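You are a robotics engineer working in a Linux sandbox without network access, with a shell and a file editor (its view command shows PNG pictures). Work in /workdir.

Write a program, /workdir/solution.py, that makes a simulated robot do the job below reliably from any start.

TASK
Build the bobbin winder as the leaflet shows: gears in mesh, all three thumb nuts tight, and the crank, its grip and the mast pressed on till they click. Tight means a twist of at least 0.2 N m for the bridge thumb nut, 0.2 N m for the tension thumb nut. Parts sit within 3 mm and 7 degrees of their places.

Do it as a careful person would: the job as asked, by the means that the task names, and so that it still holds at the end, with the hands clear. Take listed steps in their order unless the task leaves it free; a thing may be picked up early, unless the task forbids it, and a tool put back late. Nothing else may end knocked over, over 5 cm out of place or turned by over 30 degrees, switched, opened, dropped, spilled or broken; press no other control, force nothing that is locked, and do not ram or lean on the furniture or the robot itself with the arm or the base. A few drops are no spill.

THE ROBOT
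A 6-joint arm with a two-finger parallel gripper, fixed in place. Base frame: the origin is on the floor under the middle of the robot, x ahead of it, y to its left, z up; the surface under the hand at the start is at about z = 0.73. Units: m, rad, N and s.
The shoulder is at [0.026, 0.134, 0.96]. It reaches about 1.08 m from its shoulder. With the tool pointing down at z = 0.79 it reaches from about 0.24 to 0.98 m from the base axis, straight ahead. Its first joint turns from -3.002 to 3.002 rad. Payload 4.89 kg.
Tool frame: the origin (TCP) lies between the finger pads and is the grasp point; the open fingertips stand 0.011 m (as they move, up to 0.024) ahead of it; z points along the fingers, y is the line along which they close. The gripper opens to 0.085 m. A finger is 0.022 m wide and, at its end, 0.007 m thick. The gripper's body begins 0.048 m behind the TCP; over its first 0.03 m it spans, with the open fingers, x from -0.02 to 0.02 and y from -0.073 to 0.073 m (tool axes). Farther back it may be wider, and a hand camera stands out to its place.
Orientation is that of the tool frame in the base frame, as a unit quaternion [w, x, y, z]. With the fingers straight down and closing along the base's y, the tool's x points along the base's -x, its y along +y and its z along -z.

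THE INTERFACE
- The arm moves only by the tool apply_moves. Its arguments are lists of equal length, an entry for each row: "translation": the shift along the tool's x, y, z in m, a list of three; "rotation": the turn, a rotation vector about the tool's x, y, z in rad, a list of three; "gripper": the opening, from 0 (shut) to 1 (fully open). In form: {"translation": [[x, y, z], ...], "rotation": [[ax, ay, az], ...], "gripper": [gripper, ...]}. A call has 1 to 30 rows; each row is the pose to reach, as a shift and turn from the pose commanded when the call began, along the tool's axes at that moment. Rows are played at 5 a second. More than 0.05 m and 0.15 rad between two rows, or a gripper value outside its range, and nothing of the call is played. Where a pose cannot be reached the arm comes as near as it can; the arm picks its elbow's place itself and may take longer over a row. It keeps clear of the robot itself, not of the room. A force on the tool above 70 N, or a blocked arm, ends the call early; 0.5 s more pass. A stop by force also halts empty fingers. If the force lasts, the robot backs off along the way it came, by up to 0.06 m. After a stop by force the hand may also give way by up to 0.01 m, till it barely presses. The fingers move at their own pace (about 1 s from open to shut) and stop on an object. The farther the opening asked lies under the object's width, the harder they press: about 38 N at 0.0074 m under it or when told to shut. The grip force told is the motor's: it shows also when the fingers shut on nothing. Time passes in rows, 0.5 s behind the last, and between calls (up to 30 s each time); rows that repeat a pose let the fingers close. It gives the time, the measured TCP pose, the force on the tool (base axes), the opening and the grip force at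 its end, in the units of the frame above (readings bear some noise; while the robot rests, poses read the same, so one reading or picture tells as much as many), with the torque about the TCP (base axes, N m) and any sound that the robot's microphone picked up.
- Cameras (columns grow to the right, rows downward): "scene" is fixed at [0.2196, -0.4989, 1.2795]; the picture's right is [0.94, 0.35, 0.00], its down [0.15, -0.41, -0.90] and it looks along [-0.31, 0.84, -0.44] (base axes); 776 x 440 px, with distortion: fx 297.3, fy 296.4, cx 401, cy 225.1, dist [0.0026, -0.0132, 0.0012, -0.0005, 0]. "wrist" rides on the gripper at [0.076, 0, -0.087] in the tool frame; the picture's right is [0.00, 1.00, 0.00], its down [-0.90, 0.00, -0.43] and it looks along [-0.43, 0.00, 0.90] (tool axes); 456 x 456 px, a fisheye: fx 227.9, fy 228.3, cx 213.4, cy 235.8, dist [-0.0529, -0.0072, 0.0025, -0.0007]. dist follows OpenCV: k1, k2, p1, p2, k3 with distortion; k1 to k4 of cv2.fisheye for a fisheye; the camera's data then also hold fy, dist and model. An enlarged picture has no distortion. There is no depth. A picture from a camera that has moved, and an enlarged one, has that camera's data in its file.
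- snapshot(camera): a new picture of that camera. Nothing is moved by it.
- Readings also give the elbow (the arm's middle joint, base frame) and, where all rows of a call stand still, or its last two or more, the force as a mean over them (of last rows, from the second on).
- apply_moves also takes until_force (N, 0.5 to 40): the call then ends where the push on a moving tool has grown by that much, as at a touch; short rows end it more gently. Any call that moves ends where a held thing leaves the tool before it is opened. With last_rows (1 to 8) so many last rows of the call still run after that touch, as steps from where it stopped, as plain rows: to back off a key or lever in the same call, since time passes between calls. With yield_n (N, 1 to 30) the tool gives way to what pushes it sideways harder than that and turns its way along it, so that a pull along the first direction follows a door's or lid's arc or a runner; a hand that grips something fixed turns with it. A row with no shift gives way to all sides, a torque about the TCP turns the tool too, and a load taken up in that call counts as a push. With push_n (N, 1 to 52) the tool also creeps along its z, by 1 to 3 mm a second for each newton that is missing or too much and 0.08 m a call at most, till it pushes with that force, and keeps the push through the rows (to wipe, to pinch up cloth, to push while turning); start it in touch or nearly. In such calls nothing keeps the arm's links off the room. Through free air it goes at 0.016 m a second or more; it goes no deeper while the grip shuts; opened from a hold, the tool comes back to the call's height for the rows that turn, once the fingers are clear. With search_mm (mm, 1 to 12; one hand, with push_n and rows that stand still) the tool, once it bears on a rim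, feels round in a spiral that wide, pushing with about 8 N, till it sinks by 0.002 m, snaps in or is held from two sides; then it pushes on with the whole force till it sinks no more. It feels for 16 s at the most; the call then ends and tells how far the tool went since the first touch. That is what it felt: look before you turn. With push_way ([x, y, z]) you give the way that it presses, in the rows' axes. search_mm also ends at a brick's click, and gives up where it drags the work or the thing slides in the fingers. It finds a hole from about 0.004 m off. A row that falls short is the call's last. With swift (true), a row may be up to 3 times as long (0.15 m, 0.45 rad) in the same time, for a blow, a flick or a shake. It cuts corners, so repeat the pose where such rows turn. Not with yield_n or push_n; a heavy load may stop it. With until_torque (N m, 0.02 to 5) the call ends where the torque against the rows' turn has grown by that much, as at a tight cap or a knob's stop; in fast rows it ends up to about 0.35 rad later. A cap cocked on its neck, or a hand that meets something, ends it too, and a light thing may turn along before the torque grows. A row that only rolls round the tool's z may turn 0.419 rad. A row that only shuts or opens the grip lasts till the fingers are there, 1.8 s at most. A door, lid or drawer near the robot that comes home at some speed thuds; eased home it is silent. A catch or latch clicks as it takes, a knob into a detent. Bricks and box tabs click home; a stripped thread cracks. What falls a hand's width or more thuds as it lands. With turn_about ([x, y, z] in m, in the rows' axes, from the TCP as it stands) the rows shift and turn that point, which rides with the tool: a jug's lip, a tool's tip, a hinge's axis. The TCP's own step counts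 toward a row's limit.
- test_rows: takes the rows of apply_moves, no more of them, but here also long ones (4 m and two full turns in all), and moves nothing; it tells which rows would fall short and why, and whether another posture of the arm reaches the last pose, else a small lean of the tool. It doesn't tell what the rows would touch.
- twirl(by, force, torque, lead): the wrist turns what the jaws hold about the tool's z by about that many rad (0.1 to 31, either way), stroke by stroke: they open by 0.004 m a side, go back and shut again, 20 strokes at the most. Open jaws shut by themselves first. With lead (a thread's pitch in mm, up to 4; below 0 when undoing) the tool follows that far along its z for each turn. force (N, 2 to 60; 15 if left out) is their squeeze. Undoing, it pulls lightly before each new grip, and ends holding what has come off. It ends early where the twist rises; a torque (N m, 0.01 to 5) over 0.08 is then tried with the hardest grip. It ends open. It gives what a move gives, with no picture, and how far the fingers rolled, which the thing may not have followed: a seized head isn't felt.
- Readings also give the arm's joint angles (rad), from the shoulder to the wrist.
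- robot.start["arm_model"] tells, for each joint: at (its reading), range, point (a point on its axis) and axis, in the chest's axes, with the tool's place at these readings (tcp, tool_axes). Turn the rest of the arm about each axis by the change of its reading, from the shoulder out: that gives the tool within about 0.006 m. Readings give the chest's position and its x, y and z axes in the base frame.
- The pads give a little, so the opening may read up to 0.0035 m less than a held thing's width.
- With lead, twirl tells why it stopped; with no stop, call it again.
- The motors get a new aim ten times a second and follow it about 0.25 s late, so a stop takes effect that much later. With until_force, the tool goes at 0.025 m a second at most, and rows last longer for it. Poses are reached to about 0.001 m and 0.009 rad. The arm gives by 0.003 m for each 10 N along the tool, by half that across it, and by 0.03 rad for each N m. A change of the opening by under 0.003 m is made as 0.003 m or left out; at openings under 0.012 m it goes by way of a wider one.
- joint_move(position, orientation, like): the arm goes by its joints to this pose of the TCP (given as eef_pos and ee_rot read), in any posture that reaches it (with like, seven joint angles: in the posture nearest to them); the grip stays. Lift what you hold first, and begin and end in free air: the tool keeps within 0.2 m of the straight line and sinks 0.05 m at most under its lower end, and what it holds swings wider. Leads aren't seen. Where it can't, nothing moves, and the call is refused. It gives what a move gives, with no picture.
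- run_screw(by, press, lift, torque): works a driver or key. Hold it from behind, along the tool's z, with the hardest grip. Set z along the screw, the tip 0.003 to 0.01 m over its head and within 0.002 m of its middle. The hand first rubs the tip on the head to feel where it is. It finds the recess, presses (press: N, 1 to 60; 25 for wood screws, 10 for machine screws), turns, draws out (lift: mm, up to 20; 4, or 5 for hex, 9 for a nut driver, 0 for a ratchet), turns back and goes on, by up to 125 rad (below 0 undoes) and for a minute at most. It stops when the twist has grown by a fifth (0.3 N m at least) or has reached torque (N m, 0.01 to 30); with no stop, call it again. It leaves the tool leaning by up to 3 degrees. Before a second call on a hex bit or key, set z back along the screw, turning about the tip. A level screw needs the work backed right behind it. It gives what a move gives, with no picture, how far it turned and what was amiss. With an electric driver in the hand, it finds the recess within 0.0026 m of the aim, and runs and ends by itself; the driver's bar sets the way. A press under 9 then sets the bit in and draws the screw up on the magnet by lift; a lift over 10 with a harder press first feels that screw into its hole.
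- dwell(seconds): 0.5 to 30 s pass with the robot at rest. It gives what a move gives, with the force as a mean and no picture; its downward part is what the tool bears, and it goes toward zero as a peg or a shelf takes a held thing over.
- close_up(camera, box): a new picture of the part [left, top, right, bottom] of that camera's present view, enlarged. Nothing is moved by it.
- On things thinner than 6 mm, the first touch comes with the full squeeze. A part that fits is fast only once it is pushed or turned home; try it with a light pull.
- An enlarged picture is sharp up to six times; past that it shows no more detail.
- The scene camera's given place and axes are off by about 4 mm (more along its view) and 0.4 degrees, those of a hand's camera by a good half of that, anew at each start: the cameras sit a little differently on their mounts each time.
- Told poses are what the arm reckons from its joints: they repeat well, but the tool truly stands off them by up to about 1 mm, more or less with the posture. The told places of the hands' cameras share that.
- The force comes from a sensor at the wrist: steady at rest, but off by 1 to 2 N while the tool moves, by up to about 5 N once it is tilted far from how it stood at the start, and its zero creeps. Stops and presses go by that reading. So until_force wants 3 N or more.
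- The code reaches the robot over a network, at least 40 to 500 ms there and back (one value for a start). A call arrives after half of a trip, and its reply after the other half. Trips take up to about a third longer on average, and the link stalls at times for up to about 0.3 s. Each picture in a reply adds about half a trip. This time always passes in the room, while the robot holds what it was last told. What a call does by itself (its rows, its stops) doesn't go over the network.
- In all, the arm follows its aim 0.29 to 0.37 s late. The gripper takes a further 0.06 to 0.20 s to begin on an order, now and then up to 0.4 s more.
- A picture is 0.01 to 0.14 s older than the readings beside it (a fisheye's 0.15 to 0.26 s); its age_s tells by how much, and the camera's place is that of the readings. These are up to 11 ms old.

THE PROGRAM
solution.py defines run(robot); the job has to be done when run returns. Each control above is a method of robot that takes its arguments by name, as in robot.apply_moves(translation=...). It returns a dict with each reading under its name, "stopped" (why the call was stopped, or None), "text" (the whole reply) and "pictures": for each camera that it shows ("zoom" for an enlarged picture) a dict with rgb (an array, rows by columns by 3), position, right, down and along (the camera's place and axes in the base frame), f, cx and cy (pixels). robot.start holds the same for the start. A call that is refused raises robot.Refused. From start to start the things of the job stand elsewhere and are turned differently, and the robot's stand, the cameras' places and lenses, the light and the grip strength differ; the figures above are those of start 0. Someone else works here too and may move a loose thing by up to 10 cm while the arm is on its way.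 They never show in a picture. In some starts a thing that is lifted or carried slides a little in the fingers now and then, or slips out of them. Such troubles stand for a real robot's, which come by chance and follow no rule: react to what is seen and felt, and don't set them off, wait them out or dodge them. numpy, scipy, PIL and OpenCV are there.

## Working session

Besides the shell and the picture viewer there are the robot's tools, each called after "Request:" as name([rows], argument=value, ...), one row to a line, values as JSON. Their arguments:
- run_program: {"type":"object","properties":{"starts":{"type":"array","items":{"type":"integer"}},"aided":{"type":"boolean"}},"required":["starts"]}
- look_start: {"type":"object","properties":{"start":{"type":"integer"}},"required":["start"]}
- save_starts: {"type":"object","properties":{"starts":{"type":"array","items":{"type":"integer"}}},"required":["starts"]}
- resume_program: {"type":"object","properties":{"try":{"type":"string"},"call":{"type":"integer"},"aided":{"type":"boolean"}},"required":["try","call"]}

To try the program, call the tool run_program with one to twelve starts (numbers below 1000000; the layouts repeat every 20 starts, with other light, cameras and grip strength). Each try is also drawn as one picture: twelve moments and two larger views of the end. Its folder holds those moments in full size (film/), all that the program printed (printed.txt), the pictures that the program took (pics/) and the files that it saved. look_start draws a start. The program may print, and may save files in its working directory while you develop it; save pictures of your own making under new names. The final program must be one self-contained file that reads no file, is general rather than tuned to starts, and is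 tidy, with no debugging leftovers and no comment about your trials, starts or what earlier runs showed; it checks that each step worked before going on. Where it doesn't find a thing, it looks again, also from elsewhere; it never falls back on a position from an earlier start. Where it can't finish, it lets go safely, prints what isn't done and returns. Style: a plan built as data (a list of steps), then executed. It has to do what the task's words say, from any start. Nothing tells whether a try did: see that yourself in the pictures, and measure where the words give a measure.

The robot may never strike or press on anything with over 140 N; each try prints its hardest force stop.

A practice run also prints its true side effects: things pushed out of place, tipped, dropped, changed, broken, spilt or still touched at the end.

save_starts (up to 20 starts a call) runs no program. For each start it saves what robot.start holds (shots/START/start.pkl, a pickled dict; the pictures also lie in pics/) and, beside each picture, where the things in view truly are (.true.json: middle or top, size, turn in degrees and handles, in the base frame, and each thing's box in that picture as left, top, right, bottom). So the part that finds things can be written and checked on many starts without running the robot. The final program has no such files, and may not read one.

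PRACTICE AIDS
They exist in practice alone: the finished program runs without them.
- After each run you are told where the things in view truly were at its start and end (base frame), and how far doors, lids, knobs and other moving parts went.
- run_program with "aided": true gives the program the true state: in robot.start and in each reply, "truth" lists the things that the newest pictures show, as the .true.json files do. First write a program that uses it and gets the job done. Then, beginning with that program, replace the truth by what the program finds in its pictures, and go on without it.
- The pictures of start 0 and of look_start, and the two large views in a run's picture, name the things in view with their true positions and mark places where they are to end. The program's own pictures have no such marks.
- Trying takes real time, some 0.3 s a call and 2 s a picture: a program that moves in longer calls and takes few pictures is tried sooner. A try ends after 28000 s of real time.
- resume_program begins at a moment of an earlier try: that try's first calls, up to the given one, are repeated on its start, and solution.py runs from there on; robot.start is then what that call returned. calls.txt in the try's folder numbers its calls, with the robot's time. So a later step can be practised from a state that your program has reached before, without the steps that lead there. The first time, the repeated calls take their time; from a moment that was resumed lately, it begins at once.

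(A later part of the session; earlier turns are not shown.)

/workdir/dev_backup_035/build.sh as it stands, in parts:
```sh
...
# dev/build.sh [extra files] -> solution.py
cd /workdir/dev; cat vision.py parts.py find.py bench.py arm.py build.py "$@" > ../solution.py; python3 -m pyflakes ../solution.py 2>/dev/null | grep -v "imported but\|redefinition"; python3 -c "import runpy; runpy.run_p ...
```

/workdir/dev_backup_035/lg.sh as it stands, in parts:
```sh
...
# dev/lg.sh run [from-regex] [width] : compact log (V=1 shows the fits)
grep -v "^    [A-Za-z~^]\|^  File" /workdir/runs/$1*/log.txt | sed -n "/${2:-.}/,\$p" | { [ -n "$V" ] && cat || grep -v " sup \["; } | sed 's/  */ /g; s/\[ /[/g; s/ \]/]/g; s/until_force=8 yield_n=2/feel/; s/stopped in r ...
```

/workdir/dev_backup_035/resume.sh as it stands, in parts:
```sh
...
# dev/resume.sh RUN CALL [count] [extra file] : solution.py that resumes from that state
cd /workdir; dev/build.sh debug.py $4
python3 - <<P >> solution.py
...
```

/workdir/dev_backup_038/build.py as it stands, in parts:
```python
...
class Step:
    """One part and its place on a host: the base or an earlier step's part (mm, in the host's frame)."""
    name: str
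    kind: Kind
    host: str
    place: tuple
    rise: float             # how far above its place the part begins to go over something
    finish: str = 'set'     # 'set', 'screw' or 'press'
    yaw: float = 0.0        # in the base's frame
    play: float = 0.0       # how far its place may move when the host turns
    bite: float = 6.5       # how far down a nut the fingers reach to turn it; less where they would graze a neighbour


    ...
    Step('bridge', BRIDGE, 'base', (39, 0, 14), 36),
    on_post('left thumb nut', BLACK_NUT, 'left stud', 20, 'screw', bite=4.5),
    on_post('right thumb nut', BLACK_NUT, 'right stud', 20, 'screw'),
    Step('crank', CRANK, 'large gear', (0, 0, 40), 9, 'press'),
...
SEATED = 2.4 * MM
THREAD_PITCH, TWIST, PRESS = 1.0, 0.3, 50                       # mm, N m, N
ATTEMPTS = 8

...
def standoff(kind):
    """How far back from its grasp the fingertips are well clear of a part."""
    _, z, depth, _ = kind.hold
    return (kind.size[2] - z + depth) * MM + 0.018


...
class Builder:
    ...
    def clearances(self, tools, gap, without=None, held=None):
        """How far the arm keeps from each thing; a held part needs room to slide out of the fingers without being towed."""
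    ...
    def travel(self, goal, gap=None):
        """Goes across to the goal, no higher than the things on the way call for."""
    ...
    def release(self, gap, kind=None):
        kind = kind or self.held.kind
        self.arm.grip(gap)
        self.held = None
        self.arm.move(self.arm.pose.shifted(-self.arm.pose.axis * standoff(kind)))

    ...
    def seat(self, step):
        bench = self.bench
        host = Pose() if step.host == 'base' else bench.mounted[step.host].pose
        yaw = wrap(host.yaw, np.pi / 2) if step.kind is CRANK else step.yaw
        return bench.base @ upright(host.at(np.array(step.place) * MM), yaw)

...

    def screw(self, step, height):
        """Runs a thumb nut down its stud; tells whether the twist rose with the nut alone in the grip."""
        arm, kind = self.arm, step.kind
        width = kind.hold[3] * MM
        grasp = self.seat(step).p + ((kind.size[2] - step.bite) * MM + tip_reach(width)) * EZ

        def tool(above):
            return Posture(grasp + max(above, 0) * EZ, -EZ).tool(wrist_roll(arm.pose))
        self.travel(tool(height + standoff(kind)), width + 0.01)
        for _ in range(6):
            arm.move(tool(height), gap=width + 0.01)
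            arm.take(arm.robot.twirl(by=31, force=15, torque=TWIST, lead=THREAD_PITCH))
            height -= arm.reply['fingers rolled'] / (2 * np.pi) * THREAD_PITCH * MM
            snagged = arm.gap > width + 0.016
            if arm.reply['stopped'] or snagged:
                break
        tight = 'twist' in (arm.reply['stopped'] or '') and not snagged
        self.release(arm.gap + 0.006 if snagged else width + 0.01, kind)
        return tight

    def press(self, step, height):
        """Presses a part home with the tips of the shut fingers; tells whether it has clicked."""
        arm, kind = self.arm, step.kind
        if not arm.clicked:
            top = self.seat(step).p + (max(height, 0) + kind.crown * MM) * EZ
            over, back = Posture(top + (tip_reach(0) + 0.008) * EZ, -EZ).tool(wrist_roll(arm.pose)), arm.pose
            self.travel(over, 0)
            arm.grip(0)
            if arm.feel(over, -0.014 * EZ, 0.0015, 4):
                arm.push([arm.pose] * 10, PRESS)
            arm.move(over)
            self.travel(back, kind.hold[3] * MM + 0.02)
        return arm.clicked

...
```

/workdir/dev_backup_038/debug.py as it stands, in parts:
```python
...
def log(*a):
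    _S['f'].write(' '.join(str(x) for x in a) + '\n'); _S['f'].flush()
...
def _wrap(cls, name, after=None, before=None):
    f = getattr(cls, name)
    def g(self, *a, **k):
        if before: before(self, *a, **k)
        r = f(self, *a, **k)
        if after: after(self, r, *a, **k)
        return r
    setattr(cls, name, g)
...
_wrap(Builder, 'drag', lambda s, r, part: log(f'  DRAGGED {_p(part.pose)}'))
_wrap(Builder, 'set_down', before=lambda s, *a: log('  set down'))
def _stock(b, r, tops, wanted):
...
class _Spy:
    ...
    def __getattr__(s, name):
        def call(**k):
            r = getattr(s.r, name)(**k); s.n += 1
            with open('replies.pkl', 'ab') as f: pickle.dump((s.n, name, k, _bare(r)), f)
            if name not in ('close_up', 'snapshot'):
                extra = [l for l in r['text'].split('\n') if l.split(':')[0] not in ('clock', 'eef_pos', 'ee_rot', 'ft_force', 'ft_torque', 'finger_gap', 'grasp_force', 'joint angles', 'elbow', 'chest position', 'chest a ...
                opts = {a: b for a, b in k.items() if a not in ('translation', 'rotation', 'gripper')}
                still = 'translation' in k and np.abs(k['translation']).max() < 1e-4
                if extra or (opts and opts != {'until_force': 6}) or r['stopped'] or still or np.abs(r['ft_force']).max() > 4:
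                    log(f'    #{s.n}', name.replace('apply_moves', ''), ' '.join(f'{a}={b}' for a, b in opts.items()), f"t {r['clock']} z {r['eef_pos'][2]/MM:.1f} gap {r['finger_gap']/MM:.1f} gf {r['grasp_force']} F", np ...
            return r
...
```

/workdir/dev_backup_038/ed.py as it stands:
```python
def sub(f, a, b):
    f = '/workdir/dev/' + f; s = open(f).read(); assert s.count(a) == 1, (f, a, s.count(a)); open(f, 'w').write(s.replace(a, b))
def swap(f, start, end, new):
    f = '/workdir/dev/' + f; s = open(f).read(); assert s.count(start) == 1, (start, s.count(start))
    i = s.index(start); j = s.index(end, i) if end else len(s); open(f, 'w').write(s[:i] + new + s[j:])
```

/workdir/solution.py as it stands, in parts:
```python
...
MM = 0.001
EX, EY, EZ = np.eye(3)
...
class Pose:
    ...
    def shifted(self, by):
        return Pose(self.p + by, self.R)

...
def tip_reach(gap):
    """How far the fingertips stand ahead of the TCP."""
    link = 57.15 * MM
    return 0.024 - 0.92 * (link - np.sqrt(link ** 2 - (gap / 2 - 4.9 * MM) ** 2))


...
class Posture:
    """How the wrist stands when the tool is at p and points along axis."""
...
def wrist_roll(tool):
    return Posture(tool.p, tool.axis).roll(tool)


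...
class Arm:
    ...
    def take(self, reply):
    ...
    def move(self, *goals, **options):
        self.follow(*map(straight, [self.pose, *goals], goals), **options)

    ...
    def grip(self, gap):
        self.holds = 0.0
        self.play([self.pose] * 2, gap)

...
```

```bash
cd /workdir; grep -v "sight_\|fit_base\|measure" runs/039_start98/log.txt | sed 's/force=15 torque=0.3 lead=1.0//' | cut -c1-900 | tail -60
```

```text
  fit o010 d [-0.02 -0.13  0.  ] rot [-0.01  0.03  1.74] sup [0.53] z 737.0
  held [ 0.06 -0.42 29.51] tilt 0.2 yaw -130.7 sc 0.53
  fit o013 d [-0.05  0.09  0.  ] rot [-0.    0.02  0.84] sup [0.56] z 791.6
  held [ 0.01 -0.34 29.51] tilt 0.2 yaw -129.8 sc 0.56
    #181  until_force=8 yield_n=2 t 334.2 z 801.3 gap 26.0 gf 50.8 F [-0.2 -1.5 -0.7] Tz 0.01 STOP: stopped in row 16: touch 
  left 5.79 side [-0.57 -0.16]
    #182   t 335.6 z 801.3 gap 36.3 gf 0.0 F [-0.3 -1.4 -0.8] Tz 0.03   
  height 6.02 yaw -75.0
state 184
room [[-2.8, 8.7], [-2.7, 8.7], [-2.6, 8.5], [-2.5, 8.4], [-2.4, 8.3], [-2.3, 8.3], [-2.2, 8.3], [-2.1, 8.3], [-2.0, 8.3], [-1.9, 8.3], [-1.8, 6.0], [-1.7, 3.1], [-1.6, 0.5], [-1.5, -1.2], [-1.4, -1.5], [-1.3, -0.8], [-1.2, -0.8], [-1.1, -0.9], [-1.0, -0.7], [-0.9, -1.6], [-0.8, -1.0], [-0.7, 1.0], [-0.6, 3.6], [-0.5, 6.5], [-0.4, 8.3], [-0.3, 8.3], [-0.2, 8.3], [-0.1, 8.3], [0.0, 8.3], [0.1, 8.3], [0.2, 8.3], [0.3, 8.5], [0.4, 8.8], [0.5, 8.6], [0.6, 8.4], [0.7, 8.3], [0.8, 8.3], [0.9, 8.3], [1.0, 8.3], [1.1, 8.3], [1.2, 8.3], [1.3, 7.2], [1.4, 4.3], [1.5, 1.6], [1.6, -0.6], [1.7, -1.6], [1.8, -1.0], [1.9, -1.0], [2.0, -0.6], [2.1, -0.9], [2.2, -1.4], [2.3, -1.4], [2.4, 0.0], [2.5, 2.5], [2.6, 5.3], [2.7, 8.1], [2.8, 8.3]]
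roll now -0.024854076104399478 j7 [0.689, 0.305, 0.0, 2.121, 2.429, 1.573, 0.026]
roll after +0.3 about z -0.3
start roll 1.3000000000000034
    #187 twirl by=1.8  t 352.4 z 802.7 gap 38.5 gf 0.0 F [ 0.  -1.  -0.3] Tz 0.02   fingers rolled: 1.798|strokes: 2
j7 -1.297 -> 0.499 dt 8.5 roll -0.5
    #189 twirl by=1.8  t 365.3 z 802.4 gap 38.7 gf 0.0 F [-1.6 -0.7 -0.6] Tz 0.03   fingers rolled: 1.798|strokes: 2
j7 -1.299 -> 0.503 dt 8.4 roll -0.5
    #191 twirl by=1.8  t 378.3 z 801.9 gap 38.1 gf 0.1 F [-1.  -0.7 -0.7] Tz 0.02   fingers rolled: 1.798|strokes: 2
j7 -1.299 -> 0.504 dt 8.5 roll -0.5
    #193 twirl by=1.8  t 391.5 z 802.0 gap 38.7 gf 0.1 F [-1.  -0.3 -0.3] Tz 0.01   fingers rolled: 1.798|strokes: 2
j7 -1.297 -> 0.497 dt 8.7 roll -0.5
    #195 twirl by=1.8  t 404.7 z 802.1 gap 38.5 gf 0.0 F [-0.2 -1.6 -0.5] Tz 0.01   fingers rolled: 1.798|strokes: 2
j7 -1.299 -> 0.501 dt 8.6 roll -0.5
    #197 twirl by=1.8  t 417.6 z 801.8 gap 38.5 gf 0.2 F [-0.1 -0.4 -0.2] Tz 0.02   fingers rolled: 1.798|strokes: 2
j7 -1.3 -> 0.501 dt 8.4 roll -0.5
    #199 twirl by=1.8  t 430.2 z 801.0 gap 38.5 gf 0.1 F [-1.  -1.7  0.1] Tz 0.02   fingers rolled: 1.798|strokes: 2
j7 -1.293 -> 0.497 dt 8.1 roll -0.5
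    #201 twirl by=1.8  t 443.2 z 800.9 gap 38.5 gf 0.0 F [-0.6 -1.8 -0.3] Tz 0.02   fingers rolled: 1.798|strokes: 2
j7 -1.29 -> 0.508 dt 8.5 roll -0.51
    #203 twirl by=1.8  t 456.1 z 800.7 gap 38.7 gf 0.0 F [ 0.3 -1.6  0.3] Tz 0.02   fingers rolled: 1.798|strokes: 2
j7 -1.299 -> 0.503 dt 8.4 roll -0.5
    #205 twirl by=1.8  t 469.1 z 800.8 gap 38.1 gf 0.0 F [-0.1 -0.5 -0.1] Tz 0.02   fingers rolled: 1.798|strokes: 2
j7 -1.299 -> 0.503 dt 8.5 roll -0.5
    #207 twirl by=1.8  t 482.0 z 800.1 gap 38.7 gf 0.0 F [ 0.5 -1.   0.1] Tz 0.02   fingers rolled: 1.798|strokes: 2
j7 -1.304 -> 0.494 dt 8.4 roll -0.49
    #209 twirl by=1.8  t 494.9 z 800.1 gap 38.5 gf 0.0 F [-0.5 -1.2 -0.5] Tz 0.01   fingers rolled: 1.798|strokes: 2
j7 -1.293 -> 0.51 dt 8.4 roll -0.51
    #211 twirl by=1.8  t 507.6 z 799.5 gap 38.5 gf 0.1 F [-0.5 -0.6 -0.5] Tz 0.02   fingers rolled: 1.798|strokes: 2
j7 -1.304 -> 0.501 dt 8.2 roll -0.5
    #213 twirl by=1.8  t 520.5 z 799.1 gap 38.5 gf 0.0 F [-0.8 -1.1 -0.3] Tz 0.02   fingers rolled: 1.798|strokes: 2
j7 -1.299 -> 0.501 dt 8.4 roll -0.5
    #215 twirl by=1.8  t 533.5 z 799.0 gap 38.5 gf 0.1 F [-1.3 -0.6  0. ] Tz 0.02   fingers rolled: 1.798|strokes: 2
j7 -1.302 -> 0.501 dt 8.5 roll -0.5
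    #217 twirl by=1.8  t 546.6 z 798.7 gap 38.5 gf 0.2 F [-0.7 -1.6 -0.4] Tz 0.02   fingers rolled: 1.798|strokes: 2
j7 -1.295 -> 0.503 dt 8.6 roll -0.5
    #219 twirl by=1.8  t 559.5 z 797.5 gap 38.1 gf 0.0 F [-0.8 -0.8  0.1] Tz 0.01   fingers rolled: 1.798|strokes: 2
j7 -1.302 -> 0.499 dt 8.4 roll -0.5
    #221 twirl by=1.8  t 572.5 z 798.2 gap 38.7 gf 0.0 F [ 0.1 -0.5  0. ] Tz 0.0   fingers rolled: 1.798|strokes: 2
j7 -1.292 -> 0.503 dt 8.5 roll -0.5
    #223 twirl by=1.8  t 585.7 z 797.1 gap 38.1 gf 0.0 F [-0.2 -1.2  0. ] Tz 0.01   fingers rolled: 1.798|strokes: 2
j7 -1.304 -> 0.496 dt 8.7 roll -0.5
    #225 twirl by=1.8  t 598.6 z 798.0 gap 38.5 gf 0.0 F [-0.5 -0.7  0.6] Tz 0.01   fingers rolled: 1.798|strokes: 2
j7 -1.295 -> 0.508 dt 8.4 roll -0.51
    #227 twirl by=1.8  t 611.3 z 797.2 gap 38.5 gf 0.0 F [-0.4 -1.2  0.4] Tz 0.02   fingers rolled: 1.798|strokes: 2
j7 -1.306 -> 0.492 dt 8.2 roll -0.49
    #229 twirl by=1.8  t 628.8 z 797.3 gap 38.1 gf 0.0 F [-0.9 -1.2  0. ] Tz 0.02 STOP: the twist at the wrist rose to the torque asked for fingers rolled: 0.0|strokes: 2|stopped: the twist at the wrist rose to the torque asked for
j7 -1.293 -> -1.075 dt 13.0 roll 1.08
    #230   t 630.1 z 797.3 gap 35.2 gf 0.0 F [-1.  -1.   0.2] Tz 0.02   
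  height 0.54 yaw -75.0
end real 488
```

```bash
cd /workdir && grep -n -A22 "def clearances" dev/bench.py; grep -n -A10 "def assembly" dev/bench.py; cat dev/ed.py; cat dev/chk.sh; sed -n 1,30p dev/vision.py
```

```text
151:    def clearances(self, cloud, without=None):
152-        """How far a cloud of balls (x, y, z, radius) keeps from each thing; FAR at the most."""
153-        gaps = []
154-        for shape, pose in self.bodies(without):
155-            local, (low, high) = pose.local(cloud[:, :3]), shape.bounds
156-            near = (np.maximum(low - local, local - high).max(1) < cloud[:, 3] + FAR)
157-            gaps.append((shape.distance(local[near]) - cloud[near, 3]).min(initial=FAR))
158-        return np.array(gaps)
159-
160-    def take_stock(self, tops, kit):
161-        """Finds the likeliest loose parts for a list of kinds; a doubtful sighting gives way to a better one."""
162-        known, added, wanted = [part for part in self.loose if part.score > FAIR], [], list(kit)
163-        seen = [(part, part.middle + EZ) for part in self.loose if part not in known]
164-        for part in known:
165-            wanted.remove(part.kind)
166-        screens = self.assembly() + self.furniture + [part.body for part in known]
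167-        kinds = list(dict.fromkeys(wanted))
168-        for toppled in (False, True):
169-            seen += [(part, top.pose.p) for kind in kinds for top in tops
170-                     for part in sightings(kind, top, self, toppled, max(5, 14 // len(kinds)), screens)]
171-            left, added = list(wanted), []
172-            for part, eye in sorted(seen, key=lambda s: -s[0].score * s[0].radius ** 0.3):
173-                if (part.kind in left and part.score > LIKELY
131:    def assembly(self, without=None):
132-        return [(PLATE, self.base), (POST_SET, self.base)] + [
133-            (part.kind.shape, self.base @ part.pose) for part in self.mounted.values() if part is not without]
134-
135-    def landmarks(self):
136-        """The edges by which the base is followed: those of its posts, and of what cannot turn out of place on it."""
137-        parts = [part for part in self.mounted.values() if part.kind is BRIDGE or not (part.kind.period or part.kind is GRIP)]
138-        edges = [(part.pose.at(part.kind.shape.points), part.kind.shape.tangents @ part.pose.R.T) for part in parts]
139-        return Shape(POST_MARKS + edges, drums=POST_SET.solids / MM)
140-
141-    def has_room(self, shape, pose):
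def sub(f, a, b):
    f = '/workdir/dev/' + f; s = open(f).read(); assert s.count(a) == 1, (f, a, s.count(a)); open(f, 'w').write(s.replace(a, b))
def swap(f, start, end, new):
    f = '/workdir/dev/' + f; s = open(f).read(); assert s.count(start) == 1, (start, s.count(start))
    i = s.index(start); j = s.index(end, i) if end else len(s); open(f, 'w').write(s[:i] + new + s[j:])
#!/bin/bash
# dev/chk.sh BATCH : one line per try
for f in /workdir/runs/$1_start*/log.txt; do echo $(basename $(dirname $f)) snaps $(grep -c 'heard: snap' $f) twists $(grep -c 'twist at the wrist rose' $f) leant $(grep -c leant $f) none $(grep -c 'height NONE' $f) rebase $(grep -c '^checked base' $f) reach $(grep -c 'out of reach' $f) gaps $(grep 'twist at the wrist rose' $f | sed 's/.*gap \([0-9.]*\).*/\1/') $(grep SAID $f | cut -c6-50 | tr '\n' ';'); done
"""Builds the bobbin winder of the leaflet.

The hand camera finds the bench, the base and the parts by fitting their shapes to its pictures.
PLAN lists the parts in the leaflet's order. Each is fetched, slid over its post by feel, screwed
or pressed home where it has to be, and looked at in its place before the next one is begun.
"""
from dataclasses import dataclass
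from functools import cache, cached_property, partial
from itertools import product

import cv2
import numpy as np
from scipy.spatial.distance import cdist
from scipy.spatial.transform import Rotation

MM = 0.001
EX, EY, EZ = np.eye(3)


# ----------------------------------------------------------------------------- geometry

def unit(v):
    v = np.asarray(v, float)
    return v / np.maximum(np.linalg.norm(v, axis=-1, keepdims=True), 1e-12)


def turn(vector):
    return Rotation.from_rotvec(vector).as_matrix()
```

```bash
cd /workdir && python3 - <<'P'
exec(open('dev/ed.py').read())
sub('build.py', "    bite: float = 6.5       # how far down a nut the fingers reach to turn it; less where they would graze a neighbour\n", "")
sub('build.py', "20, 'screw', bite=4.5),", "20, 'screw'),")
sub('build.py', "THREAD_PITCH, TWIST, PRESS = 1.0, 0.3, 50                       # mm, N m, N\n",
    "THREAD_PITCH, TWIST, PRESS = 1.0, 0.3, 50                       # mm, N m, N\n"
    "BITE, MOST_TURNS = 6.5, 15                                      # mm down a nut that the fingers reach; turns to run it down\n")
swap('build.py', "    def screw(self, step, height):", "    def press(self, step, height):", '''    def sweep(self, nut, posture, gap):
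        """The wrist's roll at which turning a nut begins, and how far it goes at a time; neighbours limit it to a short arc."""
        rolls = np.arange(26, -27, -1) / 10
        room = np.array([self.clearances([posture.tool(roll)], gap, without=nut) for roll in rolls])
        if room.min() > 4 * MM:
            return wrist_roll(self.arm.pose), 5 * np.pi
        closeness = np.exp(-room / (2 * MM)).sum(1)
        return rolls[np.convolve(closeness, np.ones(19), 'valid').argmin()], 1.8

    def screw(self, step, height):
        """Runs a thumb nut down its stud; tells whether the twist rose with the nut alone in the grip."""
        arm, kind = self.arm, step.kind
        width = kind.hold[3] * MM
        posture = Posture(self.seat(step).p + ((kind.size[2] - BITE) * MM + tip_reach(width)) * EZ, -EZ)
        roll, arc = self.sweep(self.bench.mounted[step.name], posture, width + 0.012)
        home = posture.tool(roll)
        self.travel(home.shifted((height + standoff(kind)) * EZ), width + 0.01)
        for _ in range(round(MOST_TURNS * 2 * np.pi / arc)):
            arm.move(home.shifted(max(height, 0) * EZ), gap=width + 0.01)
            arm.take(arm.robot.twirl(by=arc, force=15, torque=TWIST, lead=THREAD_PITCH))
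            height -= arm.reply['fingers rolled'] / (2 * np.pi) * THREAD_PITCH * MM
            snagged = arm.gap > width + 0.016
            if arm.reply['stopped'] or snagged:
                break
        tight = 'twist' in (arm.reply['stopped'] or '') and not snagged
        self.release(arm.gap + 0.006 if snagged else width + 0.01, kind)
        return tight

''')
sub('debug.py', "_wrap(Builder, 'set_down',", "_wrap(Builder, 'sweep', lambda s, r, *a: log('  sweep', r))\n_wrap(Builder, 'set_down',")
sub('debug.py', "'Tz', r['ft_torque'][2],", "'Tz', r['ft_torque'][2], 'j7', r['joint angles'][-1],")
P
dev/build.sh debug.py; grep -n "bite" solution.py; awk 'length>130' dev/build.py | head
```

```text
(no output)
```

Request:
run_program(starts=[113,128,69,98,120,121,122,123])

```text
start 113: the program ran to its end; ended at 1418 s after 470 calls; force stops 0; side effects: none; picture: runs/040_start113/film.png
truly, at the start (base frame, m): winder base middle [0.41, 0.463, 0.765], turned 43.0 degrees; large gear middle [0.739, 0.315, 0.762], turned -72.0 degrees; middle gear middle [0.474, 0.257, 0.741], turned -98.0 degrees; spindle gear middle [0.683, 0.162, 0.755], turned 142.0 degrees; bridge spacer middle [0.637, 0.251, 0.744], turned 119.0 degrees; bridge spacer middle [0.648, 0.178, 0.744], turned -44.0 degrees; gear bridge middle [0.602, 0.292, 0.748], turned 46.0 degrees; bare steel bobbin middle [0.254, 0.862, 0.736], turned -158.0 degrees; tension disc middle [0.191, 0.615, 0.747], turned -46.0 degrees; tension disc middle [0.241, 0.563, 0.747], turned -46.0 degrees; tension felt middle [0.141, 0.667, 0.747], turned -46.0 degrees; tension spring middle [0.089, 0.623, 0.744], turned -32.0 degrees; cone holder middle [0.202, 0.719, 0.753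], turned -11.0 degrees; small thread cone middle [0.414, 0.738, 0.769], turned -76.0 degrees; bridge thumb nut middle [0.79, 0.239, 0.744], turned 58.0 degrees; bridge thumb nut middle [0.193, 0.517, 0.744], turned -46.0 degrees
truly, at the end (base frame, m): winder base middle [0.41, 0.463, 0.765], turned 43.0 degrees; large gear middle [0.463, 0.512, 0.772], turned -49.0 degrees; middle gear middle [0.424, 0.475, 0.758], turned -175.0 degrees; spindle gear middle [0.402, 0.455, 0.765], turned 162.0 degrees; gear bridge middle [0.441, 0.491, 0.763], turned 43.0 degrees; bare steel bobbin middle [0.402, 0.454, 0.774], turned 130.0 degrees; tension disc middle [0.364, 0.365, 0.767], turned -79.0 degrees; tension disc middle [0.364, 0.365, 0.762], turned -79.0 degrees; tension felt middle [0.364, 0.366, 0.758], turned -79.0 degrees; cone holder middle [0.306, 0.41, 0.762], turned -44.0 degrees; small thread cone middle [0.307, 0.411, 0.789], turned -94.0 degrees; bridge thumb nut middle [0.504, 0.55, 0.773], turned 82.0 degrees; bridge thumb nut middle [0.376, 0.431, 0.773], turned -71.0 degrees; winder crank middle [0.477, 0.524, 0.8], turned 41.0 degrees; crank grip middle [0.492, 0.537, 0.813], turned 155.0 degrees; tension thumb nut middle [0.364, 0.365, 0.791], turned 180.0 degrees
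The bobbin winder is built.

start 128: the program ran to its end; ended at 1437 s after 513 calls; force stops 0; side effects: none; picture: runs/040_start128/film.png
truly, at the start (base frame, m): winder base middle [0.542, 0.369, 0.765], turned -118.0 degrees; large gear middle [0.858, 0.247, 0.762], turned -72.0 degrees; middle gear middle [0.765, 0.225, 0.748], turned -49.0 degrees; spindle gear middle [0.837, 0.138, 0.755], turned -106.0 degrees; bridge spacer middle [0.585, 0.149, 0.737], turned 25.0 degrees; bridge spacer middle [0.753, 0.175, 0.744], turned 49.0 degrees; gear bridge middle [0.713, 0.266, 0.748], turned 41.0 degrees; bare steel bobbin middle [0.18, 0.595, 0.743], turned 164.0 degrees; tension disc middle [0.302, 0.592, 0.747], turned -45.0 degrees; tension disc middle [0.353, 0.541, 0.747], turned -45.0 degrees; tension felt middle [0.251, 0.643, 0.747], turned -45.0 degrees; tension spring middle [0.346, 0.762, 0.744], turned -90.0 degrees; cone holder middle [0.308, 0.682, 0.753], turned -45.0 degrees; small thread cone middle [0.536, 0.725, 0.769], turned 44.0 degrees; bridge thumb nut middle [0.785, 0.109, 0.744], turned -49.0 degrees; bridge thumb nut middle [0.187, 0.54, 0.74], turned -154.0 degrees
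truly, at the end (base frame, m): winder base middle [0.541, 0.369, 0.765], turned -117.0 degrees; large gear middle [0.508, 0.305, 0.772], turned -27.0 degrees; middle gear middle [0.533, 0.353, 0.758], turned -97.0 degrees; spindle gear middle [0.547, 0.38, 0.765], turned -27.0 degrees; gear bridge middle [0.523, 0.332, 0.763], turned -117.0 degrees; bare steel bobbin middle [0.547, 0.38, 0.774], turned 91.0 degrees; tension disc middle [0.552, 0.477, 0.767], turned -66.0 degrees; tension disc middle [0.552, 0.476, 0.762], turned -56.0 degrees; tension felt middle [0.552, 0.477, 0.758], turned -76.0 degrees; tension spring middle [0.552, 0.476, 0.776], turned -117.0 degrees; cone holder middle [0.621, 0.454, 0.762], turned -72.0 degrees; small thread cone middle [0.621, 0.454, 0.789], turned 17.0 degrees; bridge thumb nut middle [0.562, 0.41, 0.773], turned 1.0 degrees; bridge thumb nut middle [0.483, 0.255, 0.773], turned 165.0 degrees; winder crank middle [0.5, 0.288, 0.8], turned -118.0 degrees; crank grip middle [0.491, 0.271, 0.813], turned 17.0 degrees
The bobbin winder is built.

start 69: the program ran to its end; ended at 1482 s after 464 calls; force stops 0; side effects: none; picture: runs/040_start69/film.png
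truly, at the start (base frame, m): winder base middle [0.41, 0.504, 0.765], turned -28.0 degrees; large gear middle [0.714, 0.276, 0.762], turned 0.0 degrees; middle gear middle [0.6, 0.255, 0.748], turned -47.0 degrees; spindle gear middle [0.644, 0.208, 0.755], turned -47.0 degrees; bridge spacer middle [0.548, 0.22, 0.744], turned -47.0 degrees; bridge spacer middle [0.438, 0.219, 0.744], turned 41.0 degrees; gear bridge middle [0.547, 0.295, 0.748], turned 43.0 degrees; bare steel bobbin middle [0.035, 0.631, 0.743], turned 171.0 degrees; tension disc middle [0.125, 0.627, 0.747], turned -45.0 degrees; tension disc middle [0.176, 0.576, 0.747], turned -45.0 degrees; tension felt middle [0.074, 0.678, 0.747], turned -45.0 degrees; tension spring middle [0.181, 0.853, 0.737], turned 166.0 degrees; cone holder middle [0.131, 0.718, 0.753], turned -45.0 degrees; small thread cone middle [0.317, 0.814, 0.769], turned -71.0 degrees; bridge thumb nut middle [0.602, 0.099, 0.744], turned -141.0 degrees; bridge thumb nut middle [0.103, 0.581, 0.744], turned 108.0 degrees
truly, at the end (base frame, m): winder base middle [0.41, 0.503, 0.765], turned -28.0 degrees; large gear middle [0.473, 0.469, 0.772], turned 63.0 degrees; middle gear middle [0.425, 0.495, 0.758], turned -69.0 degrees; spindle gear middle [0.399, 0.509, 0.765], turned 61.0 degrees; gear bridge middle [0.446, 0.484, 0.763], turned -29.0 degrees; bare steel bobbin middle [0.4, 0.51, 0.774], turned 156.0 degrees; tension disc middle [0.303, 0.516, 0.762], turned -73.0 degrees; tension disc middle [0.303, 0.516, 0.767], turned -56.0 degrees; tension felt middle [0.303, 0.516, 0.758], turned -101.0 degrees; tension spring middle [0.302, 0.517, 0.776], turned 149.0 degrees; cone holder middle [0.327, 0.585,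 0.762], turned -58.0 degrees; small thread cone middle [0.327, 0.585, 0.789], turned -91.0 degrees; bridge thumb nut middle [0.522, 0.442, 0.773], turned -166.0 degrees; bridge thumb nut middle [0.369, 0.525, 0.773], turned 61.0 degrees; winder crank middle [0.49, 0.46, 0.8], turned -27.0 degrees; crank grip middle [0.507, 0.452, 0.813], turned -164.0 degrees
The bobbin winder is built.

start 98: the program ran to its end; ended at 1500 s after 514 calls; force stops 0; side effects: none; picture: runs/040_start98/film.png
truly, at the start (base frame, m): winder base middle [0.371, 0.453, 0.765], turned 63.0 degrees; large gear middle [0.676, 0.274, 0.762], turned -37.0 degrees; middle gear middle [0.442, 0.229, 0.741], turned 64.0 degrees; spindle gear middle [0.709, 0.203, 0.755], turned -179.0 degrees; bridge spacer middle [0.575, 0.11, 0.744], turned -147.0 degrees; bridge spacer middle [0.483, 0.14, 0.744], turned 122.0 degrees; gear bridge middle [0.547, 0.249, 0.748], turned 53.0 degrees; bare steel bobbin middle [0.185, 0.796, 0.736], turned -34.0 degrees; tension disc middle [0.161, 0.592, 0.747], turned -45.0 degrees; tension disc middle [0.211, 0.541, 0.747], turned -45.0 degrees; tension felt middle [0.11, 0.643, 0.747], turned -45.0 degrees; tension spring middle [0.205, 0.652, 0.744], turned 158.0 degrees; cone holder middle [0.08, 0.595, 0.753], turned -135.0 degrees; small thread cone middle [0.286, 0.792, 0.769], turned -27.0 degrees; bridge thumb nut middle [0.597, 0.051, 0.744], turned -140.0 degrees; bridge thumb nut middle [0.151, 0.488, 0.744], turned 101.0 degrees
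truly, at the end (base frame, m): winder base middle [0.371, 0.453, 0.765], turned 63.0 degrees; large gear middle [0.404, 0.518, 0.772], turned -30.0 degrees; middle gear middle [0.38, 0.469, 0.758], turned 92.0 degrees; spindle gear middle [0.366, 0.442, 0.765], turned -161.0 degrees; gear bridge middle [0.39, 0.491, 0.763], turned 63.0 degrees; bare steel bobbin middle [0.366, 0.443, 0.774], turned -114.0 degrees; tension disc middle [0.362, 0.346, 0.767], turned -86.0 degrees; tension disc middle [0.362, 0.346, 0.762], turned -69.0 degrees; tension felt middle [0.361, 0.346, 0.758], turned -119.0 degrees; cone holder middle [0.292, 0.368, 0.762], turned -159.0 degrees; small thread cone middle [0.292, 0.368, 0.789], turned -45.0 degrees; bridge thumb nut middle [0.429, 0.567, 0.773], turned -106.0 degrees; bridge thumb nut middle [0.35, 0.412, 0.773], turned 84.0 degrees; winder crank middle [0.413, 0.534, 0.8], turned 60.0 degrees; crank grip middle [0.423, 0.551, 0.813], turned -103.0 degrees; tension thumb nut middle [0.361, 0.346, 0.791], turned 169.0 degrees
large gear: the part slipped out of the fingers
The bobbin winder is built.

start 120: the program ran to its end; ended at 1381 s after 509 calls; force stops 0; side effects: none; picture: runs/040_start120/film.png
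truly, at the start (base frame, m): winder base middle [0.403, 0.361, 0.765], turned 82.0 degrees; large gear middle [0.733, 0.154, 0.762], turned -16.0 degrees; middle gear middle [0.571, 0.105, 0.748], turned -119.0 degrees; spindle gear middle [0.664, 0.103, 0.755], turned -45.0 degrees; bridge spacer middle [0.531, 0.23, 0.737], turned -24.0 degrees; bridge spacer middle [0.444, 0.146, 0.737], turned -52.0 degrees; gear bridge middle [0.564, 0.186, 0.748], turned 45.0 degrees; bare steel bobbin middle [0.203, 0.564, 0.743], turned -44.0 degrees; tension disc middle [0.153, 0.52, 0.747], turned -46.0 degrees; tension disc middle [0.203, 0.468, 0.747], turned -46.0 degrees; tension felt middle [0.102, 0.571, 0.747], turned -46.0 degrees; tension spring middle [0.082, 0.479, 0.744], turned 119.0 degrees; cone holder middle [0.159, 0.61, 0.753], turned -46.0 degrees; small thread cone middle [0.339, 0.746, 0.769], turned 59.0 degrees; bridge thumb nut middle [0.649, 0.017, 0.744], turned 13.0 degrees; bridge thumb nut middle [0.243, 0.514, 0.744], turned -94.0 degrees
truly, at the end (base frame, m): winder base middle [0.402, 0.361, 0.765], turned 82.0 degrees; large gear middle [0.413, 0.432, 0.772], turned -8.0 degrees; middle gear middle [0.405, 0.378, 0.758], turned -118.0 degrees; spindle gear middle [0.401, 0.348, 0.765], turned -9.0 degrees; gear bridge middle [0.408, 0.402, 0.763], turned 82.0 degrees; bare steel bobbin middle [0.401, 0.348, 0.774], turned -112.0 degrees; tension disc middle [0.428, 0.255, 0.767], turned -99.0 degrees; tension disc middle [0.427, 0.256, 0.762], turned -72.0 degrees; tension felt middle [0.428, 0.256, 0.758], turned -94.0 degrees; tension spring middle [0.428, 0.256, 0.776], turned 52.0 degrees; cone holder middle [0.355, 0.255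, 0.762], turned -127.0 degrees; small thread cone middle [0.356, 0.255, 0.789], turned 23.0 degrees; bridge thumb nut middle [0.396, 0.315, 0.773], turned -26.0 degrees; winder crank middle [0.415, 0.451, 0.8], turned 82.0 degrees; crank grip middle [0.418, 0.47, 0.813], turned -166.0 degrees; tension thumb nut middle [0.428, 0.256, 0.791], turned -133.0 degrees
The bobbin winder is built.

start 121: the program ran to its end; ended at 1530 s after 466 calls; force stops 0; side effects: none; picture: runs/040_start121/film.png
truly, at the start (base frame, m): winder base middle [0.452, 0.395, 0.765], turned 59.0 degrees; large gear middle [0.755, 0.259, 0.762], turned 117.0 degrees; middle gear middle [0.657, 0.244, 0.748], turned -48.0 degrees; spindle gear middle [0.698, 0.207, 0.755], turned 19.0 degrees; bridge spacer middle [0.542, 0.168, 0.744], turned -115.0 degrees; bridge spacer middle [0.642, 0.169, 0.744], turned -48.0 degrees; gear bridge middle [0.604, 0.285, 0.748], turned 42.0 degrees; bare steel bobbin middle [0.223, 0.84, 0.736], turned -95.0 degrees; tension disc middle [0.196, 0.627, 0.747], turned -45.0 degrees; tension disc middle [0.247, 0.576, 0.747], turned -45.0 degrees; tension felt middle [0.145, 0.678, 0.747], turned -45.0 degrees; tension spring middle [0.279, 0.606, 0.744], turned 149.0 degrees; cone holder middle [0.202, 0.718, 0.753], turned -45.0 degrees; small thread cone middle [0.312, 0.755, 0.776], turned -141.0 degrees; bridge thumb nut middle [0.723, 0.145, 0.744], turned 59.0 degrees; bridge thumb nut middle [0.313, 0.642, 0.744], turned -170.0 degrees
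truly, at the end (base frame, m): winder base middle [0.452, 0.394, 0.765], turned 59.0 degrees; large gear middle [0.489, 0.457, 0.772], turned 149.0 degrees; middle gear middle [0.461, 0.41, 0.758], turned -60.0 degrees; spindle gear middle [0.446, 0.384, 0.765], turned 29.0 degrees; gear bridge middle [0.473, 0.43, 0.763], turned 59.0 degrees; bare steel bobbin middle [0.446, 0.384, 0.774], turned -170.0 degrees; tension disc middle [0.436, 0.288, 0.767], turned -90.0 degrees; tension disc middle [0.435, 0.288, 0.762], turned -85.0 degrees; tension felt middle [0.435, 0.288, 0.758], turned -103.0 degrees; tension spring middle [0.435, 0.288, 0.776], turned 115.0 degrees; cone holder middle [0.368, 0.314, 0.762], turned -89.0 degrees; small thread cone middle [0.368, 0.315, 0.789], turned -176.0 degrees; bridge thumb nut middle [0.428, 0.355, 0.773], turned 138.0 degrees; winder crank middle [0.498, 0.473, 0.8], turned 59.0 degrees; crank grip middle [0.508, 0.489, 0.813], turned 67.0 degrees; tension thumb nut middle [0.435, 0.288, 0.791], turned 144.0 degrees
The bobbin winder is built.

start 122: the program ran to its end; ended at 1679 s after 490 calls; force stops 0; side effects: none; picture: runs/040_start122/film.png
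truly, at the start (base frame, m): winder base middle [0.436, 0.374, 0.765], turned 74.0 degrees; large gear middle [0.724, 0.219, 0.762], turned -43.0 degrees; middle gear middle [0.639, 0.117, 0.748], turned -112.0 degrees; spindle gear middle [0.695, 0.098, 0.755], turned -126.0 degrees; bridge spacer middle [0.571, 0.277, 0.737], turned -145.0 degrees; bridge spacer middle [0.53, 0.112, 0.744], turned 169.0 degrees; gear bridge middle [0.605, 0.215, 0.748], turned 47.0 degrees; bare steel bobbin middle [0.263, 0.557, 0.743], turned 87.0 degrees; tension disc middle [0.196, 0.556, 0.747], turned -45.0 degrees; tension disc middle [0.247, 0.506, 0.747], turned -45.0 degrees; tension felt middle [0.145, 0.607, 0.747], turned -45.0 degrees; tension spring middle [0.291, 0.631, 0.744], turned 35.0 degrees; cone holder middle [0.202, 0.647, 0.753], turned -45.0 degrees; small thread cone middle [0.431, 0.714, 0.769], turned 29.0 degrees; bridge thumb nut middle [0.814, 0.181, 0.744], turned 32.0 degrees; bridge thumb nut middle [0.188, 0.719, 0.74], turned 75.0 degrees
truly, at the end (base frame, m): winder base middle [0.436, 0.374, 0.765], turned 74.0 degrees; large gear middle [0.456, 0.444, 0.772], turned -17.0 degrees; middle gear middle [0.441, 0.392, 0.758], turned -104.0 degrees; spindle gear middle [0.433, 0.363, 0.765], turned -106.0 degrees; gear bridge middle [0.448, 0.414, 0.763], turned 74.0 degrees; bare steel bobbin middle [0.434, 0.363, 0.774], turned 27.0 degrees; tension disc middle [0.448, 0.267, 0.767], turned -93.0 degrees; tension disc middle [0.448, 0.267, 0.762], turned -106.0 degrees; tension felt middle [0.449, 0.267, 0.758], turned -84.0 degrees; tension spring middle [0.449, 0.267, 0.776], turned -6.0 degrees; cone holder middle [0.375, 0.275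, 0.762], turned -88.0 degrees; small thread cone middle [0.376, 0.276, 0.789], turned -1.0 degrees; bridge thumb nut middle [0.424, 0.33, 0.773], turned -26.0 degrees; bridge thumb nut middle [0.471, 0.498, 0.773], turned -112.0 degrees; winder crank middle [0.461, 0.462, 0.8], turned 73.0 degrees; crank grip middle [0.467, 0.48, 0.813], turned -19.0 degrees
spindle gear: the part slipped out of the fingers
The bobbin winder is built.

start 123: the program ran to its end; ended at 1447 s after 481 calls; force stops 0; side effects: none; picture: runs/040_start123/film.png
truly, at the start (base frame, m): winder base middle [0.376, 0.397, 0.765], turned 145.0 degrees; large gear middle [0.705, 0.238, 0.762], turned -63.0 degrees; middle gear middle [0.606, 0.215, 0.748], turned -42.0 degrees; spindle gear middle [0.654, 0.172, 0.755], turned -42.0 degrees; bridge spacer middle [0.558, 0.175, 0.744], turned -42.0 degrees; bridge spacer middle [0.6, 0.138, 0.744], turned -42.0 degrees; gear bridge middle [0.549, 0.25, 0.748], turned 48.0 degrees; bare steel bobbin middle [0.03, 0.594, 0.743], turned -115.0 degrees; tension disc middle [0.161, 0.592, 0.747], turned -45.0 degrees; tension disc middle [0.211, 0.541, 0.747], turned -45.0 degrees; tension felt middle [0.11, 0.643, 0.747], turned -45.0 degrees; tension spring middle [0.186, 0.786, 0.737], turned 91.0 degrees; cone holder middle [0.196, 0.651, 0.753], turned -94.0 degrees; small thread cone middle [0.325, 0.752, 0.769], turned -1.0 degrees; bridge thumb nut middle [0.602, 0.067, 0.744], turned 75.0 degrees; bridge thumb nut middle [0.113, 0.556, 0.744], turned 112.0 degrees
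truly, at the end (base frame, m): winder base middle [0.375, 0.396, 0.765], turned 145.0 degrees; large gear middle [0.316, 0.438, 0.772], turned -36.0 degrees; middle gear middle [0.361, 0.406, 0.758], turned -34.0 degrees; spindle gear middle [0.385, 0.389, 0.765], turned 25.0 degrees; gear bridge middle [0.342, 0.419, 0.763], turned 145.0 degrees; bare steel bobbin middle [0.386, 0.389, 0.774], turned 149.0 degrees; tension disc middle [0.48, 0.373, 0.767], turned -82.0 degrees; tension disc middle [0.48, 0.373, 0.762], turned -63.0 degrees; tension felt middle [0.481, 0.373, 0.758], turned -119.0 degrees; tension spring middle [0.481, 0.373, 0.776], turned 49.0 degrees; cone holder middle [0.45, 0.306, 0.762], turned -133.0 degrees; small thread cone middle [0.45, 0.307, 0.789], turned -43.0 degrees; bridge thumb nut middle [0.27, 0.469, 0.773], turned 109.0 degrees; bridge thumb nut middle [0.413, 0.37, 0.773], turned 81.0 degrees; winder crank middle [0.3, 0.449, 0.8], turned 144.0 degrees; crank grip middle [0.285, 0.46, 0.813], turned 59.0 degrees
right spacer: the part slipped out of the fingers
The bobbin winder is built.
```

```bash
cd /workdir; dev/chk.sh 040; grep -H "sweep\|twist at the wrist" runs/040_start*/log.txt | sed 's/runs.040_start//; s/.log.txt//; s/force=15 torque=0.3 lead=1.0//; s/STOP: the twist at the wrist rose to the torque asked for//; s/|stopped.*//' | cut -c1-170
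```

```text
040_start113 snaps 3 twists 3 leant 0 none 0 rebase 1 reach 0 gaps 38.4 38.4 38.4 The bobbin winder is built.;
040_start120 snaps 3 twists 3 leant 0 none 0 rebase 1 reach 0 gaps 38.9 39.2 38.5 The bobbin winder is built.;
040_start121 snaps 3 twists 3 leant 0 none 0 rebase 0 reach 0 gaps 38.3 37.7 39.1 The bobbin winder is built.;
040_start122 snaps 3 twists 3 leant 0 none 0 rebase 0 reach 0 gaps 39.1 38.0 38.0 spindle gear: the part slipped out of the fin;The bobbin winder is built.;
040_start123 snaps 3 twists 3 leant 0 none 0 rebase 0 reach 0 gaps 38.5 39.3 38.5 right spacer: the part slipped out of the fin;The bobbin winder is built.;
040_start128 snaps 3 twists 3 leant 0 none 0 rebase 1 reach 0 gaps 38.1 38.1 39.3 The bobbin winder is built.;
040_start69 snaps 3 twists 3 leant 0 none 0 rebase 1 reach 0 gaps 37.8 37.8 37.8 The bobbin winder is built.;
040_start98 snaps 3 twists 3 leant 0 none 0 rebase 0 reach 0 gaps 39.2 38.1 38.1 large gear: the part slipped out of the finge;The bobbin winder is built.;
113:  sweep (np.float64(1.0), 1.8)
113:    #199 twirl by=1.8  t 587.1 z 796.7 gap 38.4 gf 0.0 F [ 0.5 -0.8  0.1] Tz -0.01 j7 -0.904  fingers rolled: 0.0|strokes: 2
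113:  sweep (2.381467305231139, 15.707963267948966)
113:    #228 twirl by=15.707963267948966  t 787.1 z 797.4 gap 38.4 gf 0.0 F [ 0.5 -1.2  0.2] Tz 0.0 j7 0.024  fingers rolled: 6.336|strokes: 4
113:  sweep (1.5046917650268516, 15.707963267948966)
113:    #384 twirl by=15.707963267948966  t 1239.1 z 815.2 gap 38.4 gf 0.1 F [ 0.3  0.1 -0.1] Tz -0.01 j7 0.855  fingers rolled: 6.353|strokes: 4
120:  sweep (np.float64(1.9), 1.8)
120:    #240 twirl by=1.8  t 596.7 z 797.0 gap 38.9 gf 0.0 F [ 0.8  0.9 -0.6] Tz 0.0 j7 -1.744  fingers rolled: 0.0|strokes: 2
120:  sweep (1.1965512455268876, 15.707963267948966)
120:    #271 twirl by=15.707963267948966  t 792.2 z 796.4 gap 39.2 gf 0.1 F [0.  0.7 0.1] Tz 0.0 j7 1.23  fingers rolled: 6.126|strokes: 4
120:  sweep (1.1067820193798974, 15.707963267948966)
120:    #429 twirl by=15.707963267948966  t 1237.3 z 815.9 gap 38.5 gf 0.1 F [0.1 1.1 0. ] Tz 0.01 j7 1.306  fingers rolled: 5.847|strokes: 4
121:  sweep (np.float64(1.4), 1.8)
121:    #197 twirl by=1.8  t 623.7 z 796.8 gap 38.3 gf 0.0 F [ 0.2  0.2 -1. ] Tz -0.02 j7 0.084  fingers rolled: 1.187|strokes: 3
121:  sweep (0.7791253446081629, 15.707963267948966)
121:    #222 twirl by=15.707963267948966  t 818.1 z 796.5 gap 37.7 gf 0.0 F [-0.4  0.2 -0.7] Tz 0.0 j7 1.433  fingers rolled: 5.655|strokes: 4
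121:  sweep (-0.20584303285870237, 15.707963267948966)
121:    #386 twirl by=15.707963267948966  t 1349.5 z 814.1 gap 39.1 gf 0.0 F [-0.1  0.5 -0.4] Tz 0.01 j7 -0.302  fingers rolled: 6.388|strokes: 5
122:  sweep (np.float64(1.7), 1.8)
122:    #219 twirl by=1.8  t 705.6 z 797.1 gap 39.1 gf 0.1 F [ 0.  -0.3  0.4] Tz -0.01 j7 -1.445  fingers rolled: 0.14|strokes: 2
122:  sweep (-0.4237110588571392, 15.707963267948966)
122:    #256 twirl by=15.707963267948966  t 968.0 z 796.7 gap 38.0 gf 0.1 F [ 0.2 -0.3 -0.2] Tz 0.01 j7 -0.272  fingers rolled: 6.213|strokes: 5
122:  sweep (0.46319073615047324, 15.707963267948966)
122:    #411 twirl by=15.707963267948966  t 1500.5 z 815.3 gap 38.0 gf 0.0 F [-0.3 -0.5  0.6] Tz 0.02 j7 -0.11  fingers rolled: 6.301|strokes: 5
123:  sweep (np.float64(-0.2), 1.8)
123:    #219 twirl by=1.8  t 610.6 z 797.3 gap 38.5 gf 0.0 F [ 0.4 -0.4  0.3] Tz -0.02 j7 0.438  fingers rolled: 0.122|strokes: 2
123:  sweep (-0.42072120836770477, 15.707963267948966)
123:    #244 twirl by=15.707963267948966  t 819.3 z 797.5 gap 39.3 gf 0.1 F [-0.1 -0.4  0.5] Tz -0.01 j7 -0.234  fingers rolled: 6.178|strokes: 5
123:  sweep (-1.9991467254128845, 15.707963267948966)
123:    #401 twirl by=15.707963267948966  t 1294.5 z 816.4 gap 38.5 gf 0.0 F [-0.1 -0.8  0.2] Tz -0.01 j7 1.361  fingers rolled: 5.952|strokes: 4
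128:  sweep (np.float64(1.5), 1.8)
128:    #239 twirl by=1.8  t 599.0 z 797.6 gap 38.1 gf 0.1 F [-0.4 -0.3  0. ] Tz 0.01 j7 -1.377  fingers rolled: 0.0|strokes: 2
128:  sweep (0.022487263378942916, 15.707963267948966)
128:    #280 twirl by=15.707963267948966  t 837.3 z 797.0 gap 38.1 gf 0.1 F [-0.1 -0.8 -0.2] Tz 0.0 j7 0.265  fingers rolled: 6.144|strokes: 5
128:  sweep (-1.9098503217853025, 15.707963267948966)
128:    #433 twirl by=15.707963267948966  t 1285.4 z 815.3 gap 39.3 gf 0.0 F [-0.8 -1.1  0.2] Tz 0.01 j7 -0.298  fingers rolled: 7.103|strokes: 5
69:  sweep (np.float64(-0.4), 1.8)
69:    #200 twirl by=1.8  t 622.6 z 797.2 gap 37.8 gf 0.1 F [-0.2  1.  -1. ] Tz -0.01 j7 0.541  fingers rolled: 0.0|strokes: 2
69:  sweep (1.1015736516684567, 15.707963267948966)
69:    #227 twirl by=15.707963267948966  t 825.3 z 797.4 gap 37.8 gf 0.1 F [ 0.7  0.6 -0.4] Tz 0.0 j7 0.031  fingers rolled: 7.208|strokes: 5
69:  sweep (-2.69785532982018, 15.707963267948966)
69:    #385 twirl by=15.707963267948966  t 1326.1 z 815.0 gap 37.8 gf 0.0 F [ 0.4  0.7 -0.3] Tz 0.0 j7 -0.258  fingers rolled: 6.301|strokes: 5
98:  sweep (np.float64(1.3), 1.8)
98:    #248 twirl by=1.8  t 656.9 z 796.9 gap 39.2 gf 0.1 F [-1.  -1.4  0.2] Tz 0.02 j7 -1.065  fingers rolled: 0.0|strokes: 2
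98:  sweep (1.0743553839047473, 15.707963267948966)
98:    #273 twirl by=15.707963267948966  t 846.7 z 796.8 gap 38.1 gf 0.2 F [ 0.3 -1.6 -0.1] Tz 0.02 j7 1.332  fingers rolled: 5.847|strokes: 4
98:  sweep (0.7593537379913932, 15.707963267948966)
98:    #428 twirl by=15.707963267948966  t 1314.6 z 814.4 gap 38.1 gf 0.1 F [-1.  -2.3  1.1] Tz 0.01 j7 1.508  fingers rolled: 5.498|strokes: 4
```

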